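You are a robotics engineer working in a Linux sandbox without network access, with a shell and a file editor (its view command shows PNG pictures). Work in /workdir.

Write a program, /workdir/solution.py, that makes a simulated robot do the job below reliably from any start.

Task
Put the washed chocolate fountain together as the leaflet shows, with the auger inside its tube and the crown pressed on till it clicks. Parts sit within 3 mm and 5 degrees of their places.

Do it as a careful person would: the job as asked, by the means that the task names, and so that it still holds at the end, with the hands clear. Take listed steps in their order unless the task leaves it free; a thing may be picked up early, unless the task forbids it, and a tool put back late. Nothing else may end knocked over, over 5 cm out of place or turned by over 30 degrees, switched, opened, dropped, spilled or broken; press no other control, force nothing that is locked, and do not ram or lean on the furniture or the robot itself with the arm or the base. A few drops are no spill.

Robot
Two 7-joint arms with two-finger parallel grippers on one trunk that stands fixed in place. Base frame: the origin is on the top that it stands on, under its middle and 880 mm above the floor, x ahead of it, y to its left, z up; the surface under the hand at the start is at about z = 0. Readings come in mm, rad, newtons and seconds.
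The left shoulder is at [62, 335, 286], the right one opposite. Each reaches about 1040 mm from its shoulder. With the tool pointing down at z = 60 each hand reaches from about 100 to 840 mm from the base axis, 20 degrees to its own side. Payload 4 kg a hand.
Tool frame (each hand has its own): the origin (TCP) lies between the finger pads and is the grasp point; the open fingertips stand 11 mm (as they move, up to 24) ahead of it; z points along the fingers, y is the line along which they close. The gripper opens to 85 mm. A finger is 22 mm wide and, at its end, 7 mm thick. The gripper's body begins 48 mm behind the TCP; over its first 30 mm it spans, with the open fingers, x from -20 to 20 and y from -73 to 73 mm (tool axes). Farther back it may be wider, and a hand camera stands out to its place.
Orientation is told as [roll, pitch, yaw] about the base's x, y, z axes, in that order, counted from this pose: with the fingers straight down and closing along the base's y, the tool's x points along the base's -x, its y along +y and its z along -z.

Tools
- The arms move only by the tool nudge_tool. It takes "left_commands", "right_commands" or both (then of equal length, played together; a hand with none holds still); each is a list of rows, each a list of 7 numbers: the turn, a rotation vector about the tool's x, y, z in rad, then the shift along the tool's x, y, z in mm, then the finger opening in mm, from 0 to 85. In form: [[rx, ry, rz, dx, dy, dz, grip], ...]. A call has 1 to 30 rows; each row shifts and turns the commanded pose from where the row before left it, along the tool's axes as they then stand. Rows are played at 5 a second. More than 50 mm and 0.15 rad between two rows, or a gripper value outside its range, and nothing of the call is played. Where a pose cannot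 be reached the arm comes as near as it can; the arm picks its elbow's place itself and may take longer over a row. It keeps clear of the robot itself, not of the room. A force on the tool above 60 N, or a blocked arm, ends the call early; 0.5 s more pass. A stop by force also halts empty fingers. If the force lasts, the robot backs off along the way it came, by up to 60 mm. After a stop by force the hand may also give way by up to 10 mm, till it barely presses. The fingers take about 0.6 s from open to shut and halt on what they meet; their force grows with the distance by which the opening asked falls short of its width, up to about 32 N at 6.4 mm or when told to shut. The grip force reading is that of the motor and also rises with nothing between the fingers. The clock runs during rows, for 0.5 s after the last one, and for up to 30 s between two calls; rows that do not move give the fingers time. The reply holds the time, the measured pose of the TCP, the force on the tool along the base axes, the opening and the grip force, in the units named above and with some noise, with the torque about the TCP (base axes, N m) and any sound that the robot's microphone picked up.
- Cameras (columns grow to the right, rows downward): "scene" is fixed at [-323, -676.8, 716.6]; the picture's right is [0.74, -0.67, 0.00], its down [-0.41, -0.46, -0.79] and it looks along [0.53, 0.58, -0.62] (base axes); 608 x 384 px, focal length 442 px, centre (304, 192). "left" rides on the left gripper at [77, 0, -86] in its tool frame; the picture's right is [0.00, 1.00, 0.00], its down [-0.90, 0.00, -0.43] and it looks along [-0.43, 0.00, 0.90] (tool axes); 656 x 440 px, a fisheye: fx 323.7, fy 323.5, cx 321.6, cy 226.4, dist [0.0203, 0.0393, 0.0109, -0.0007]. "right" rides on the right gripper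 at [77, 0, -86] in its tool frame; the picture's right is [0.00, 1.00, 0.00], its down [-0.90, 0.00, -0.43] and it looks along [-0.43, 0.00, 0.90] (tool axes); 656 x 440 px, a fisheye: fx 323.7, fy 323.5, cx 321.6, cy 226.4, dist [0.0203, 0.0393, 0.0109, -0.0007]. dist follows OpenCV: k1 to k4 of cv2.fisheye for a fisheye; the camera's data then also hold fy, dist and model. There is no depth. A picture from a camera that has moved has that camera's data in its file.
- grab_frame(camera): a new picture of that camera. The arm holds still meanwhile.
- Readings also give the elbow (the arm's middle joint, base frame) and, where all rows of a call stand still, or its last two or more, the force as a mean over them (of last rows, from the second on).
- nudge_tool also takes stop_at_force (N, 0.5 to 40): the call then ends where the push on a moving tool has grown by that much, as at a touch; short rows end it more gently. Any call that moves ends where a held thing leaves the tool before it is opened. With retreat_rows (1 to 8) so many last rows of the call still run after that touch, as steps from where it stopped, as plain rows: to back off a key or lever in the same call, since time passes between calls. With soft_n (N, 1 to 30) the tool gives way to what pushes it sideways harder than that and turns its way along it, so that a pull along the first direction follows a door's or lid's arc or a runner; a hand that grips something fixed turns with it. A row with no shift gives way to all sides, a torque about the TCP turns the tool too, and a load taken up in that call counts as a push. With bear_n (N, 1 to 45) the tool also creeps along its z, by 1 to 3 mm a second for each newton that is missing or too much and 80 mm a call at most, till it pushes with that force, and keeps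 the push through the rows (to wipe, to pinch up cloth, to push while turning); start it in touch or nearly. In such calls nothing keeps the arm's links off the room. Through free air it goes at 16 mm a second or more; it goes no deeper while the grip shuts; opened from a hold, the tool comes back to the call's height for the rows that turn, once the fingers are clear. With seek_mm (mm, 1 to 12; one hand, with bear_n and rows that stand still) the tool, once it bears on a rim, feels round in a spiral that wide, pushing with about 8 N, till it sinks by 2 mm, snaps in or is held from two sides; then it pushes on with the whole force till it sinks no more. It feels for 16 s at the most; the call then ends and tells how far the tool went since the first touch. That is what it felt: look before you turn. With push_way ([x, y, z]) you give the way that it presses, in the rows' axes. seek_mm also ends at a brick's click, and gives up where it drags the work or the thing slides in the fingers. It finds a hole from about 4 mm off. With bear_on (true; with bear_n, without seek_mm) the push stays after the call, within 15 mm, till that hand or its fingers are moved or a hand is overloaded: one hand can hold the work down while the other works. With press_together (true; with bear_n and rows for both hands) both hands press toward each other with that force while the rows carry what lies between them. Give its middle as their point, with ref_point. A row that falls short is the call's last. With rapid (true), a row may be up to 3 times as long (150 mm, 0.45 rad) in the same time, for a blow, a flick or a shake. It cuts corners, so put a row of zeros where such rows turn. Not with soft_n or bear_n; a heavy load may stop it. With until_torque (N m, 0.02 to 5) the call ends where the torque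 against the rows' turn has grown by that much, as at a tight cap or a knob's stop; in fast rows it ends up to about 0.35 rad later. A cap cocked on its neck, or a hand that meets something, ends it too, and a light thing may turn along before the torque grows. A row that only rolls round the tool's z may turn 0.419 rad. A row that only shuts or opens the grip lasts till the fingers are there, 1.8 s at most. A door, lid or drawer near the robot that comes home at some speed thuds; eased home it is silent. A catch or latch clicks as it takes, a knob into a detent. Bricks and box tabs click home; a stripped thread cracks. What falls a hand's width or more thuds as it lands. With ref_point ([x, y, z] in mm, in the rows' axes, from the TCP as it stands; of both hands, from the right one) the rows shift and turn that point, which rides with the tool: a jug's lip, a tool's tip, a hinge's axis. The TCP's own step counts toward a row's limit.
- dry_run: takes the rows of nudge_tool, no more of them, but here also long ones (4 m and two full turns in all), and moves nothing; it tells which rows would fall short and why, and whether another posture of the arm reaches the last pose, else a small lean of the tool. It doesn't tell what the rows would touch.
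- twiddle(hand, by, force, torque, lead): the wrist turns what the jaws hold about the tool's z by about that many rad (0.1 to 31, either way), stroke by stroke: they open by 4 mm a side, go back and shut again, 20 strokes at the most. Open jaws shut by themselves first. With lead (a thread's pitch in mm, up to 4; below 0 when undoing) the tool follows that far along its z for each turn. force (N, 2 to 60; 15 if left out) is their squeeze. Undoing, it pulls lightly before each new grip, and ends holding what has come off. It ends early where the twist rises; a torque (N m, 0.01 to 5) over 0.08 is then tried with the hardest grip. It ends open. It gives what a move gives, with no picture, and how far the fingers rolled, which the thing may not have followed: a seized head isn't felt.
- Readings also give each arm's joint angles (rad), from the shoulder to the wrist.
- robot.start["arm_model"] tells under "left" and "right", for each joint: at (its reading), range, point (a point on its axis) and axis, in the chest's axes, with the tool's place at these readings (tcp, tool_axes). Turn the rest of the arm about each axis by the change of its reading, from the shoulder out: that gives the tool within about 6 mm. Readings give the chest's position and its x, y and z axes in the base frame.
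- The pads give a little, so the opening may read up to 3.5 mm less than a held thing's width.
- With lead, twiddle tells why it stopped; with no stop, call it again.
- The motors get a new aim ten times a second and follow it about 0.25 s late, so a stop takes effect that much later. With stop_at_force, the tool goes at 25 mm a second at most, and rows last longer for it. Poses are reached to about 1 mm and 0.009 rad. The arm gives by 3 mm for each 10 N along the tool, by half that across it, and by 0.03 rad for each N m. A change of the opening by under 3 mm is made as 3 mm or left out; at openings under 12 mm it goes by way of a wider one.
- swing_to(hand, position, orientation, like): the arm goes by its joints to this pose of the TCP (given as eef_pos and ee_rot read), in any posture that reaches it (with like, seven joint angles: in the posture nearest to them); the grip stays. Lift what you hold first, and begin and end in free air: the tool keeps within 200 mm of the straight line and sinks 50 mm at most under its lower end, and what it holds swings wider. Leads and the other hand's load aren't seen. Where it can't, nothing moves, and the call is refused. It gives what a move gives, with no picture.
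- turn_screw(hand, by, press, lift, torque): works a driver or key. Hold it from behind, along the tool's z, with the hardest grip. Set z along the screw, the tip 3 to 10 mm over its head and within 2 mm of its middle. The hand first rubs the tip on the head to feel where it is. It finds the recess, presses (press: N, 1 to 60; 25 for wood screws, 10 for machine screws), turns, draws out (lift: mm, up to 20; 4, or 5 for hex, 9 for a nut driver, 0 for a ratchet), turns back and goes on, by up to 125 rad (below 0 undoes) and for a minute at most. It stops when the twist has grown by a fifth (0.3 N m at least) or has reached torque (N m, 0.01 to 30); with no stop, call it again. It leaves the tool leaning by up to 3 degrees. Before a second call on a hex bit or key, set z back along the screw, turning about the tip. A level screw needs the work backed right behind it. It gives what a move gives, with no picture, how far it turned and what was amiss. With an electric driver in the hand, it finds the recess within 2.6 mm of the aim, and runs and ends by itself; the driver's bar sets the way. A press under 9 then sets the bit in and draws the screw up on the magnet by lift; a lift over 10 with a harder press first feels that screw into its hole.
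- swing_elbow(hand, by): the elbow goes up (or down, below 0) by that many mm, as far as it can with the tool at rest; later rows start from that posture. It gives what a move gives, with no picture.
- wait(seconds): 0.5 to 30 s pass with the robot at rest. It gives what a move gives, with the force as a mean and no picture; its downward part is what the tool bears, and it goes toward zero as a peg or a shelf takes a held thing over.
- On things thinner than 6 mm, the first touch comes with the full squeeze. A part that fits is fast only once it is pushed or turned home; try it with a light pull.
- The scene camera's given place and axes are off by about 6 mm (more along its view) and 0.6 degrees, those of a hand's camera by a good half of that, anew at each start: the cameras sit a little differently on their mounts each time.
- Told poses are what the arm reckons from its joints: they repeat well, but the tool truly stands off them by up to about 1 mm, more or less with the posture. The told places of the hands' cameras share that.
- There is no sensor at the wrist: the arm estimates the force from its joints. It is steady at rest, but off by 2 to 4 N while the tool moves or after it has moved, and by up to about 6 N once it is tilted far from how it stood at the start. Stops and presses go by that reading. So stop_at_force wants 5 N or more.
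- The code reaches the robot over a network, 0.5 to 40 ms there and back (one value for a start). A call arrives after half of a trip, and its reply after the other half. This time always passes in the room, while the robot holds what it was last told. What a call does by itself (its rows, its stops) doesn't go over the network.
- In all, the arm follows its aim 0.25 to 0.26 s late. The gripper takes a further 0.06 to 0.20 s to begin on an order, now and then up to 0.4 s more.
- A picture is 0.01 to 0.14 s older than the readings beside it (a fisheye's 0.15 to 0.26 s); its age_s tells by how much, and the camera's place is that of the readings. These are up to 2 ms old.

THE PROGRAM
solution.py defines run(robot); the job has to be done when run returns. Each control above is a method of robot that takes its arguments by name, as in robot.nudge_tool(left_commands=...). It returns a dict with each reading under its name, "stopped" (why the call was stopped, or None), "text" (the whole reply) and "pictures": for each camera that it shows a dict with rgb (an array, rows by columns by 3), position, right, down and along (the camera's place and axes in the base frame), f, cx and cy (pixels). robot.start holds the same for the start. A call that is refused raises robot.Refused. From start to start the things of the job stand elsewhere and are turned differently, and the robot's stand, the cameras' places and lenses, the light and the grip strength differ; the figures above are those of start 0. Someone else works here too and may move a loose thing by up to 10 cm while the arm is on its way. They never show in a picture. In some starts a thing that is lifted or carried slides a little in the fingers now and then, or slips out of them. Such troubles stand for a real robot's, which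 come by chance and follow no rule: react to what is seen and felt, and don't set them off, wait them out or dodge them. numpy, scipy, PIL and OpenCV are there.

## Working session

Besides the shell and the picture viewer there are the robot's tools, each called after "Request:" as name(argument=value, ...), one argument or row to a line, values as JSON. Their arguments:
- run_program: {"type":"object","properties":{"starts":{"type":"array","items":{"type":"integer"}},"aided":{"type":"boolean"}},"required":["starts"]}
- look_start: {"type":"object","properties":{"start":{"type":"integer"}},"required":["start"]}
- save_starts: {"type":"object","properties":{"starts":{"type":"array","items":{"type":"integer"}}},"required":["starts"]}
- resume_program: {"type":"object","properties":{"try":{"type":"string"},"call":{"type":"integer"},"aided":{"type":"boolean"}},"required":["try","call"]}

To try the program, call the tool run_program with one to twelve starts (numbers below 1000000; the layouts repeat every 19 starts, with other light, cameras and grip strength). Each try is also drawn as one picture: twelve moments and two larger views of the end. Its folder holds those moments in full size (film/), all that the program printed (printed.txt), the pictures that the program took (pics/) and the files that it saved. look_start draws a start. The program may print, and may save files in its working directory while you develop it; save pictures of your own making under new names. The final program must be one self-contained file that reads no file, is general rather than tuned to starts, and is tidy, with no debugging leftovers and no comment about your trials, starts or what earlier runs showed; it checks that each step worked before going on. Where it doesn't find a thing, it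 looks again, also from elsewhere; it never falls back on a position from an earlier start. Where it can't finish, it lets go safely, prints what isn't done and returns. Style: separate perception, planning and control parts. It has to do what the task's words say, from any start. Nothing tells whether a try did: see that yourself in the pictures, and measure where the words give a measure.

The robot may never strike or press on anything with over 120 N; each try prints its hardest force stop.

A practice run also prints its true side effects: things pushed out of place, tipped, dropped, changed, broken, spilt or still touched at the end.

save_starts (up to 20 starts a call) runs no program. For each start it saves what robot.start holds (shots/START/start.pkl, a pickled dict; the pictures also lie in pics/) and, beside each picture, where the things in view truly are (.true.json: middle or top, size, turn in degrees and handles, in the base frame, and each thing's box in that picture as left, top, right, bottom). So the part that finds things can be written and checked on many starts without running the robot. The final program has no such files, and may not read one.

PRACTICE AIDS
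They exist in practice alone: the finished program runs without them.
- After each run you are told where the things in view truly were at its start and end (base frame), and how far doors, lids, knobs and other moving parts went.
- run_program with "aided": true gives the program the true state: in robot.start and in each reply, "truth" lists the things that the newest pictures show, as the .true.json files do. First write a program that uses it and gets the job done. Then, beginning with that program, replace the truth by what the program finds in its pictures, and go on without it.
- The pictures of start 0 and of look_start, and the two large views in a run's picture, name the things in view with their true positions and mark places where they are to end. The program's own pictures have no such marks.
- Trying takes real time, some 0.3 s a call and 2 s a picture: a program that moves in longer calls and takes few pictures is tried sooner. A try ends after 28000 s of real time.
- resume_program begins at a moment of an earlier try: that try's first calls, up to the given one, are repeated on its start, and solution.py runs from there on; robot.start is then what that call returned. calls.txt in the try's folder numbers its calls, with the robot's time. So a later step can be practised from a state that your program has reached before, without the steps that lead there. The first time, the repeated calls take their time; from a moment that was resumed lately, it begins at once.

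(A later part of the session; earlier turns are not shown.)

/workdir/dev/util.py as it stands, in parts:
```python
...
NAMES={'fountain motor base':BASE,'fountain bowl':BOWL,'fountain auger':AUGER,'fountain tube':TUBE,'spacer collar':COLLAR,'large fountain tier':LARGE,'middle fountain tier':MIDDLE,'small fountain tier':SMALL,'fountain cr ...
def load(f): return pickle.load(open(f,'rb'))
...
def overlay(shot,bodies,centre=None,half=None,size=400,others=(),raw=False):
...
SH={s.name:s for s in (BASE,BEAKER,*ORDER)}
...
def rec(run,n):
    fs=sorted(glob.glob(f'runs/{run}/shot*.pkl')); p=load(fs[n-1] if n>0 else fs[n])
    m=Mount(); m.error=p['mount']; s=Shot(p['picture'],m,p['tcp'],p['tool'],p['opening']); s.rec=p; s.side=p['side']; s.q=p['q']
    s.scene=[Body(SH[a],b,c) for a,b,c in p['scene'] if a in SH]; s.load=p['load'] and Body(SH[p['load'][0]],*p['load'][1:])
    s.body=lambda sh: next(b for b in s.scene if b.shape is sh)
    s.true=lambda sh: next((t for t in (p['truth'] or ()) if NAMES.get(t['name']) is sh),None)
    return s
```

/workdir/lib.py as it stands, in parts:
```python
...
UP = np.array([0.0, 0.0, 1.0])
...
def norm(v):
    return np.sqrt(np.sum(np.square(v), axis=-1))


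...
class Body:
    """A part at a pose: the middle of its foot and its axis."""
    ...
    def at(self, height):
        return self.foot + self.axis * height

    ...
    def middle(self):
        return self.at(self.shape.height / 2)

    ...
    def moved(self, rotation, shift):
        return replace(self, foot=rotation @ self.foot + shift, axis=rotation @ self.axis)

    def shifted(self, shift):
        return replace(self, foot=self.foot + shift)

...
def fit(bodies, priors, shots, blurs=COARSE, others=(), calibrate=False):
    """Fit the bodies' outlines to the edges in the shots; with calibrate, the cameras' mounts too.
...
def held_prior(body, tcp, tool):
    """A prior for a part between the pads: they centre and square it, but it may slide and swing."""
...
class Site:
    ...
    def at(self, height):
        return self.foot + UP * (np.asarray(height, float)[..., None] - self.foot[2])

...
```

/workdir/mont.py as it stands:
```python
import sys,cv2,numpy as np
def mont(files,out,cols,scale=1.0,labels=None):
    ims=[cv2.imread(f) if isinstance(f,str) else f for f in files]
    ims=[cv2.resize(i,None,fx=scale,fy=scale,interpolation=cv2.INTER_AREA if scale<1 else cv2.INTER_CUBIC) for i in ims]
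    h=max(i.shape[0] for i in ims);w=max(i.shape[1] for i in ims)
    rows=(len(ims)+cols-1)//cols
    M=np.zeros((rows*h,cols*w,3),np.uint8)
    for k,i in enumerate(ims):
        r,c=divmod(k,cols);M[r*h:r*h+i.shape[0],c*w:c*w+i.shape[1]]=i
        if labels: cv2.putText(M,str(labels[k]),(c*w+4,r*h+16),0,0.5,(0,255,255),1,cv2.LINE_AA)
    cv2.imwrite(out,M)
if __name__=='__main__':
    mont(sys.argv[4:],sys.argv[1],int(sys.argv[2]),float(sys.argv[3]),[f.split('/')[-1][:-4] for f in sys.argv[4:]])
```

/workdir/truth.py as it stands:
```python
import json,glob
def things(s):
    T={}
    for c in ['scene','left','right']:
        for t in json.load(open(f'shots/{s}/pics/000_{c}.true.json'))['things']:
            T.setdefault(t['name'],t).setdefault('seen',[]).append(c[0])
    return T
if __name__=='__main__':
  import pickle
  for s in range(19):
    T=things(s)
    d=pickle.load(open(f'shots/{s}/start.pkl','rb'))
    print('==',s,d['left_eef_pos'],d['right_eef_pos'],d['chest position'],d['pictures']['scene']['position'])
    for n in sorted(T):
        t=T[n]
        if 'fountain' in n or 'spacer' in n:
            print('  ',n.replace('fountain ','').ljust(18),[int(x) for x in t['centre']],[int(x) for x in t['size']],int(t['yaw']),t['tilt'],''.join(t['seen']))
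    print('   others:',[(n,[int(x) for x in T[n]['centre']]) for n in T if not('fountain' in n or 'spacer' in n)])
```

```bash
cd /workdir; cat > dev/slides.py <<'E'
from util import *
for run in sys.argv[1:]:
    print('==',run); prev=None
    for n,f in enumerate(sorted(glob.glob(f'runs/{run}/shot*.pkl')),1):
        p=load(f)
        if not p['load']: prev=None; continue
        sh=SH[p['load'][0]]; t=next((t for t in p['truth'] or () if NAMES.get(t['name']) is sh),None)
        if not t: continue
        c=(np.array(t['centre'])-p['tcp'])@p['tool']; b=Body(sh,*p['load'][1:])
        d=c-b.middle
        if norm(d)>3 or (prev is not None and norm(c-prev)>3): print(n,sh.name,'true in tool',c.round(1),'believed',b.middle.round(1),'T',t['tilt'],'op',p['opening'],'since last',None if prev is None else (c-prev).round(1))
        prev=c
E
python3 dev/slides.py $(cd runs; ls -d 011* 012*)
```

```text
== 011_start0
== 011_start10
21 auger true in tool [-37.5  -0.6  70.5] believed [-40.    1.2  69.4] T 2 op 13.7 since last [0.2 0.5 0.1]
22 auger true in tool [-36.8  -0.9  70.2] believed [-39.2   0.9  70. ] T 2 op 13.7 since last [ 0.8 -0.4 -0.3]
23 auger true in tool [-37.   -0.8  71.1] believed [-39.4   0.6  69.9] T 2 op 13.7 since last [-0.2  0.1  0.9]
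26 auger true in tool [-37.   -0.6  70.4] believed [-39.9   0.7  70.1] T 2 op 13.7 since last [ 0.2  0.  -0.1]
27 auger true in tool [-36.7  -0.1  71.1] believed [-39.8   0.7  70.4] T 2 op 13.7 since last [0.3 0.5 0.7]
28 auger true in tool [-37.2  -0.4  70.8] believed [-40.    0.7  70.4] T 2 op 13.7 since last [-0.5 -0.3 -0.3]
29 auger true in tool [-36.8  -0.7  70.1] believed [-39.8   0.4  70.7] T 2 op 13.7 since last [ 0.4 -0.3 -0.6]
30 auger true in tool [-36.7  -0.2  71.3] believed [-40.1   0.6  70.5] T 2 op 13.7 since last [0.1 0.5 1.2]
31 auger true in tool [-36.5   0.   70.7] believed [-40.    0.8  70.7] T 2 op 13.7 since last [ 0.2  0.3 -0.6]
32 auger true in tool [-36.8  -0.7  70.9] believed [-40.3   0.8  70.7] T 2 op 13.7 since last [-0.3 -0.8  0.2]
33 auger true in tool [-37.   -0.4  70.8] believed [-40.3   0.3  70.7] T 2 op 13.7 since last [-0.2  0.3 -0.1]
34 auger true in tool [-36.7  -0.7  70.8] believed [-40.1   0.6  71. ] T 2 op 13.7 since last [ 0.3 -0.3  0. ]
35 auger true in tool [-36.8  -0.6  71.1] believed [-40.2   0.4  70.9] T 2 op 13.7 since last [-0.1  0.1  0.2]
36 auger true in tool [-36.4  -0.2  70.9] believed [-40.6   0.7  70.9] T 2 op 13.7 since last [ 0.3  0.5 -0.1]
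== 011_start4
== 011_start9
== 012_start0
21 auger true in tool [-53.4  -1.5  56.9] believed [-54.8   1.3  58. ] T 0 op 13.5 since last [ 0.5 -1.  -0.2]
== 012_start10
== 012_start12
19 bowl true in tool [-2.7 -0.6 19.4] believed [ 1.9  1.1 14.5] T 1 op 40.8 since last [-1.5 -0.4  3.7]
20 bowl true in tool [-2.8 -1.2 22. ] believed [ 0.8  0.9 15.6] T 0 op 40.8 since last [-0.1 -0.5  2.6]
21 bowl true in tool [-2.7 -1.4 22.5] believed [-0.3  1.  18. ] T 1 op 40.8 since last [ 0.1 -0.2  0.5]
33 tube true in tool [-16.5  -0.3  61.1] believed [-16.8   0.4  57.9] T 179 op 32.0 since last [-1.   0.4  3.5]
62 crown true in tool [-2.2  0.2 26.2] believed [-0.2 -0.  17.8] T 0 op 49.9 since last None
63 crown true in tool [-2.7  0.2 25.9] believed [ 1.2  1.3 20.3] T 1 op 49.9 since last [-0.5  0.  -0.3]
64 crown true in tool [-2.6  0.4 26.7] believed [ 0.4  1.3 23. ] T 3 op 49.9 since last [0.1 0.1 0.8]
== 012_start4
```

```bash
cd /workdir; grep -h -E "PLACED" runs/011*/log.txt runs/012*/log.txt | cut -d' ' -f3- | sort | cut -c1-120; grep -h -E "LOWERED" runs/011_start[049]/log.txt runs/012*/log.txt | cut -d' ' -f3- | sort | cut -c1-120; grep -v " shot " runs/012_start10/log.txt | sed -n '/PICK/,$p' | head -12 | cut -c1-200
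```

```text
<aug 0.15 [289.2,23.7,128.3] t1.1 err[-0.8,-2.3,1.3]> [0.0,0.0,0.8]
<aug 0.42 [290.5,23.8,128.6] t0.5 err[0.5,-2.2,1.6]> [-2.0,0.7,1.1]
<aug 0.43 [262.9,11.1,126.3] t1.2 err[0.9,0.1,-0.7]> [0.0,3.3,-1.2]
<aug 0.49 [286.6,14.9,125.9] t1.7 err[1.6,-2.1,-1.1]> [3.1,0.9,-1.6]
<aug 0.49 [294.1,75.2,126.9] t0.3 err[0.1,-0.8,-0.1]> [-0.6,0.6,-0.6]
<aug 0.51 [294.0,75.1,127.3] t0.3 err[0.0,-0.9,0.3]> [-0.6,0.6,-0.2]
<bow 0.65 [290.9,24.5,70.8] t0.4 err[0.9,-1.5,-0.2]> [-0.0,0.3,-0.4]
<bow 0.65 [291.3,23.7,71.1] t0.2 err[1.3,-2.3,0.1]> [0.6,-0.5,-0.0]
<bow 0.67 [294.5,74.8,71.3] t0.2 err[0.5,-1.2,0.3]> [0.5,-0.3,0.2]
<bow 0.68 [294.4,75.0,70.6] t0.4 err[0.4,-1.0,-0.4]> [0.2,-0.4,-0.5]
<bow 0.70 [282.3,32.4,70.4] t0.3 err[0.3,-0.6,-0.6]> [-0.5,0.4,-0.7]
<bow 0.70 [285.6,14.3,71.0] t0.3 err[0.6,-1.7,0.0]> [0.2,1.0,-0.1]
<bow 0.71 [263.4,10.2,71.2] t0.4 err[1.4,0.2,0.2]> [0.1,0.5,0.1]
<cro 0.53 [291.6,25.7,203.1] t0.1 err[-0.4,-0.3,0.1]> [-0.1,-0.7,2.7]
<cro 0.59 [286.5,15.5,202.9] t0.2 err[1.5,-0.5,0.9]> [-0.2,-0.5,2.6]
<cro 0.65 [294.8,75.3,203.8] t0.4 err[-0.2,-0.7,0.8]> [1.0,-1.0,3.5]
<lar 0.61 [290.8,26.3,114.1] t0.6 err[-0.2,-0.7,0.1]> [-0.9,-0.4,0.2]
<lar 0.63 [287.4,15.9,114.7] t0.8 err[1.4,-0.1,0.7]> [0.6,0.2,0.8]
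<lar 0.67 [293.3,75.5,114.9] t0.4 err[0.3,-1.5,0.9]> [-1.0,-0.2,1.0]
<mid 0.48 [294.2,74.9,145.5] t0.3 err[-0.8,-2.1,1.5]> [0.9,-1.0,1.6]
<mid 0.54 [285.6,15.7,143.3] t0.8 err[0.6,-0.3,-0.7]> [-0.2,0.1,-0.6]
<mid 0.58 [292.3,25.6,144.8] t0.3 err[0.3,-0.4,0.8]> [0.7,-0.9,0.9]
<sma 0.50 [294.2,75.3,173.9] t1.6 err[-0.8,-1.7,-0.1]> [0.2,-0.7,-0.0]
<sma 0.57 [286.8,15.3,174.0] t0.4 err[0.8,-0.7,0.0]> [0.4,-0.1,0.1]
<sma 0.58 [292.0,25.7,174.0] t0.4 err[-0.0,-0.3,0.0]> [0.4,-0.6,0.1]
<spa 0.49 [286.7,15.2,90.1] t0.9 err[0.7,0.2,1.1]> [0.9,-0.2,1.3]
<spa 0.52 [291.3,27.0,90.1] t0.6 err[-0.7,-0.0,1.1]> [0.0,0.7,1.3]
<spa 0.58 [295.2,76.0,89.6] t0.5 err[0.2,-1.0,0.6]> [0.7,0.1,0.8]
<tub 0.55 [285.8,14.8,128.6] t0.8 err[0.8,-1.2,-1.4] T180> [0.6,0.8,-1.4]
<tub 0.58 [295.2,75.4,128.7] t0.6 err[0.2,-1.6,-1.3]> [0.2,1.3,-1.3]
<tub 0.62 [263.5,9.3,127.2] t0.2 err[0.5,-0.7,-2.8]> [0.5,0.5,-2.8]
<tub 0.70 [291.4,25.2,128.4] t0.5 err[0.4,-0.8,-1.6]> [-0.4,0.9,-1.6]
auger step [0.0,0.0,0.0] foot [-0.0,0.4,-0.6] lowest 0.00
auger step [0.0,0.0,0.0] foot [-0.1,1.0,1.0] lowest 0.00
auger step [0.0,0.0,0.0] foot [-0.7,-0.2,-0.0] lowest 0.00
auger step [0.0,0.0,0.0] foot [-0.7,0.9,-2.3] lowest 0.00
auger step [0.0,0.0,0.0] foot [0.2,1.0,0.2] lowest 0.00
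auger step [0.0,0.0,0.0] foot [1.0,0.5,-0.3] lowest 0.00
bowl step [0.0,0.0,0.0] foot [-0.2,0.1,0.4] lowest 0.00
bowl step [0.0,0.0,0.0] foot [-0.6,0.3,9.1] lowest 0.00
bowl step [0.0,0.0,0.0] foot [0.1,-0.1,0.9] lowest 0.00
bowl step [0.0,0.0,0.0] foot [0.1,0.8,1.3] lowest 0.00
bowl step [0.0,0.0,0.0] foot [0.1,1.4,1.5] lowest 0.00
bowl step [0.0,0.0,0.0] foot [0.4,0.2,0.7] lowest 0.00
bowl step [0.0,0.0,0.0] foot [0.5,0.2,1.1] lowest 0.00
crown step [0.0,0.0,0.0] foot [0.0,-0.3,3.9] lowest 0.00
crown step [0.0,0.0,0.0] foot [0.2,0.1,4.3] lowest 0.00
crown step [0.0,0.0,0.0] foot [0.3,-0.1,4.7] lowest 0.00
large tier step [0.0,0.0,0.0] foot [-0.1,-0.8,0.9] lowest 0.00
large tier step [0.0,0.0,0.0] foot [-1.0,-0.3,13.5] lowest 13.83
large tier step [0.0,0.0,0.0] foot [-1.2,-0.6,-0.2] lowest 0.00
middle tier step [0.0,0.0,0.0] foot [-0.1,-0.2,0.2] lowest 0.00
middle tier step [0.0,0.0,0.0] foot [0.7,-0.0,-0.1] lowest 0.00
middle tier step [0.0,0.0,0.0] foot [0.8,-0.8,-0.5] lowest 0.00
small tier step [0.0,0.0,0.0] foot [0.3,-0.3,-0.2] lowest 0.00
small tier step [0.0,0.0,0.0] foot [0.3,-0.5,0.1] lowest 0.00
small tier step [0.0,0.0,0.0] foot [0.4,-0.5,-0.0] lowest 0.00
spacer collar step [0.0,0.0,0.0] foot [0.0,-1.4,1.2] lowest 0.00
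spacer collar step [0.0,0.0,0.0] foot [0.1,0.6,1.0] lowest 0.00
spacer collar step [0.0,0.0,0.0] foot [0.5,0.2,0.5] lowest 0.00
tube step [0.0,0.0,0.0] foot [-0.2,0.3,1.2] lowest 0.00
tube step [0.0,0.0,0.0] foot [-0.2,0.4,1.2] lowest 0.00
tube step [0.0,0.0,0.0] foot [-0.6,0.0,2.6] lowest 0.00
tube step [0.0,0.0,0.0] foot [1.3,0.6,0.4] lowest 0.00
tube step [0.0,0.0,0.0] foot [1.5,0.7,1.7] lowest 0.00
89 PICK bowl left cost 1.53 lean 0.20 depth 25 toward [1.0,-0.2,-0.0]
90 seen <bow 0.64 [321.2,-178.2,16.1] t0.0 err[0.2,0.8,0.1]> [-0.7,1.6,0.0]
91 seen <bow 0.33 [321.2,-178.2,16.1] t0.0 err[49.2,-4.2,0.1]> [0.1,0.0,0.0]
95 feel [8.4,-2.1,-43.6] -> [6.2,-3.8,-23.7] F [-0.2,0.4,3.3] True
95 TROUBLE the fingers met something on their way to the bowl
101   travel left #0 0.85 rad 2.5s tcp [301.3,-197.3,193.3] q [1.3,0.8,0.2,1.1,0.0,1.4,-1.9] qerr 0.23
101 PICK bowl left cost 2.12 lean 0.20 depth 25 toward [0.7,0.7,-0.0]
102 seen <bow 0.03 [325.2,-179.0,16.2] t0.0 err[97.2,-10.0,0.2]> [4.0,-0.8,0.1]
102 TROUBLE the bowl is not where it was
106   travel left #0 0.00 rad 1.1s tcp [301.7,-196.8,193.6] q [1.3,0.8,0.2,1.1,0.0,1.4,-1.9] qerr 0.23
106 PICK bowl left cost 2.01 lean 0.20 depth 25 toward [0.7,0.7,-0.0]
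107 seen <bow 0.03 [325.0,-179.9,16.1] t0.0 err[97.0,-10.9,0.1]> [3.8,-1.7,0.1]
```

```bash
cd /workdir; cat > dev/t_load.py <<'E'
from util import *
from multiprocessing import Pool
def one(a):
    run,n=a; s=rec(run,n)
    if not s.load: return None
    t=s.true(s.load.shape)
    if not t: return None
    c=s.load.moved(s.axes,s.tcp); out=[]
    for slide in (0,4,8,12):
        b=c.shifted(-slide*UP)
        f,=fit([b],[held_prior(b,s.tcp,s.axes)],[s])
        out.append((f.score,f.middle-t['centre']))
    k=int(np.argmax([o[0] for o in out]))
    return f"{run[2:]} {n} {c.shape.name[:5]} prior dz {(c.middle-t['centre'])[2]:.1f} best {k} "+' '.join(f'{o[0]:.2f}/{o[1][2]:.1f}' for o in out)+f' {out[k][1].round(1)}',k,abs((c.middle-t['centre'])[2])
jobs=[(r,n) for r in sys.argv[1:] for n in range(1,len(glob.glob(f'runs/{r}/shot*.pkl'))+1)]
with Pool(4) as p: R=[r for r in p.map(one,jobs) if r]
print(len(R))
for r in R:
    if r[1] or r[2]>2.4: print(r[0])
E
time python3 dev/t_load.py 012_start12 012_start0 012_start4 011_start9
```

```text
90
2_start12 19 bowl prior dz 5.7 best 1 0.36/4.4 0.51/1.3 0.31/-0.0 0.15/-5.6 [ 1.6 -1.2  1.3]
2_start12 20 bowl prior dz 6.9 best 2 0.31/4.4 0.57/0.7 0.58/0.3 0.23/-4.8 [ 1.  -1.8  0.3]
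2_start12 21 bowl prior dz 4.8 best 1 0.54/1.9 0.59/1.4 0.38/-0.0 0.19/-6.7 [ 0.7 -2.2  1.4]
2_start12 33 tube prior dz 2.8 best 0 0.45/2.4 0.44/-0.1 0.30/-4.5 0.34/-9.0 [ 0.6 -0.9  2.4]
2_start12 34 tube prior dz 2.4 best 1 0.48/1.0 0.51/-0.4 0.44/-6.1 0.38/-10.4 [ 0.3 -1.  -0.4]
2_start12 51 middl prior dz 0.4 best 1 0.49/-0.1 0.49/-2.3 0.36/-4.0 0.17/-10.9 [ 1.2 -0.6 -2.3]
2_start12 52 middl prior dz 0.2 best 1 0.56/-0.2 0.57/-1.6 0.35/-7.1 0.33/-10.9 [ 0.8 -0.6 -1.6]
2_start12 62 crown prior dz 8.6 best 2 0.37/6.5 0.66/1.9 0.68/0.9 0.63/-0.7 [1.4 0.4 0.9]
2_start12 63 crown prior dz 6.2 best 2 0.42/3.4 0.54/1.5 0.54/0.4 0.23/-4.2 [1.2 0.3 0.4]
2_start12 64 crown prior dz 4.1 best 1 0.55/2.8 0.57/1.5 0.38/-2.4 0.17/-7.5 [1.7 0.4 1.5]
2_start0 19 auger prior dz -0.4 best 2 0.47/-1.1 0.54/-4.7 0.56/-7.9 0.48/-11.6 [-0.3 -1.8 -7.9]
2_start0 21 auger prior dz -1.8 best 1 0.48/-2.2 0.51/-5.9 0.47/-9.4 0.45/-13.3 [ 1.2 -2.2 -5.9]
2_start0 30 tube prior dz 0.5 best 1 0.34/0.3 0.35/-1.4 0.23/-7.6 0.26/-11.6 [ 0.7 -0.8 -1.4]
2_start0 50 middl prior dz 0.4 best 1 0.57/-0.3 0.58/-1.9 0.37/-7.4 0.39/-11.0 [ 0.  -0.  -1.9]
2_start0 55 small prior dz 0.7 best 1 0.48/0.2 0.49/-1.3 0.26/-6.8 0.21/-11.4 [-0.1 -0.3 -1.3]
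2_start4 43 large prior dz 0.9 best 1 0.54/-0.2 0.57/-1.1 0.41/-4.4 0.30/-9.8 [-0.  -1.4 -1.1]
2_start4 49 middl prior dz 1.6 best 1 0.41/0.6 0.45/-1.3 0.23/-6.3 0.25/-10.2 [-0.4 -1.  -1.3]
2_start4 50 middl prior dz 0.1 best 1 0.50/-0.5 0.52/-2.1 0.36/-7.4 0.34/-11.2 [-1.1 -0.9 -2.1]
1_start9 25 auger prior dz -0.2 best 2 0.43/-0.0 0.41/-3.7 0.45/-8.5 0.44/-12.1 [ 0.3 -0.7 -8.5]
1_start9 33 tube prior dz -0.1 best 1 0.48/-0.3 0.49/-2.4 0.31/-6.7 0.31/-11.3 [ 0.6 -0.8 -2.4]
real	0m9.502s
user	0m15.789s
sys	0m1.765s
```

```bash
cd /workdir; cat > dev/v1.py <<'E'
from util import *
ims=[]
for run,n in (('012_start0',19),('011_start9',25),('012_start4',20),('012_start12',26)):
    s=rec(run,n); b=s.load.moved(s.axes,s.tcp); print(b.shape.name, s.load.axis)
    ims.append(overlay(s,[],b.at(100),45,330,raw=True)); ims.append(overlay(s,[b],b.at(100),45,330))
mont(ims,'v/a.png',4)
E
python3 dev/v1.py; grep -h "PICK auger" runs/01[12]*/log.txt
```

```text
auger [ 0.75 -0.   -0.66]
auger [ 0.19  0.   -0.98]
auger [ 0.2  -0.   -0.98]
auger [ 0.2  -0.   -0.98]
142 PICK auger right cost 3.24 lean 0.60 depth 15 toward [0.7,0.7,-0.0]
123 PICK auger right cost 2.94 lean 0.60 depth 15 toward [0.8,0.6,0.0]
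145 PICK auger right cost 2.12 lean 0.20 depth 15 toward [-0.2,-1.0,0.0]
200 PICK auger right cost 1.80 lean 0.20 depth 15 toward [0.1,1.0,-0.0]
140 PICK auger right cost 3.94 lean 0.85 depth 15 toward [0.2,-1.0,0.0]
224 PICK auger right cost 1.99 lean 0.20 depth 15 toward [0.1,-1.0,-0.0]
131 PICK auger right cost 2.46 lean 0.20 depth 15 toward [-0.1,-1.0,0.0]
```

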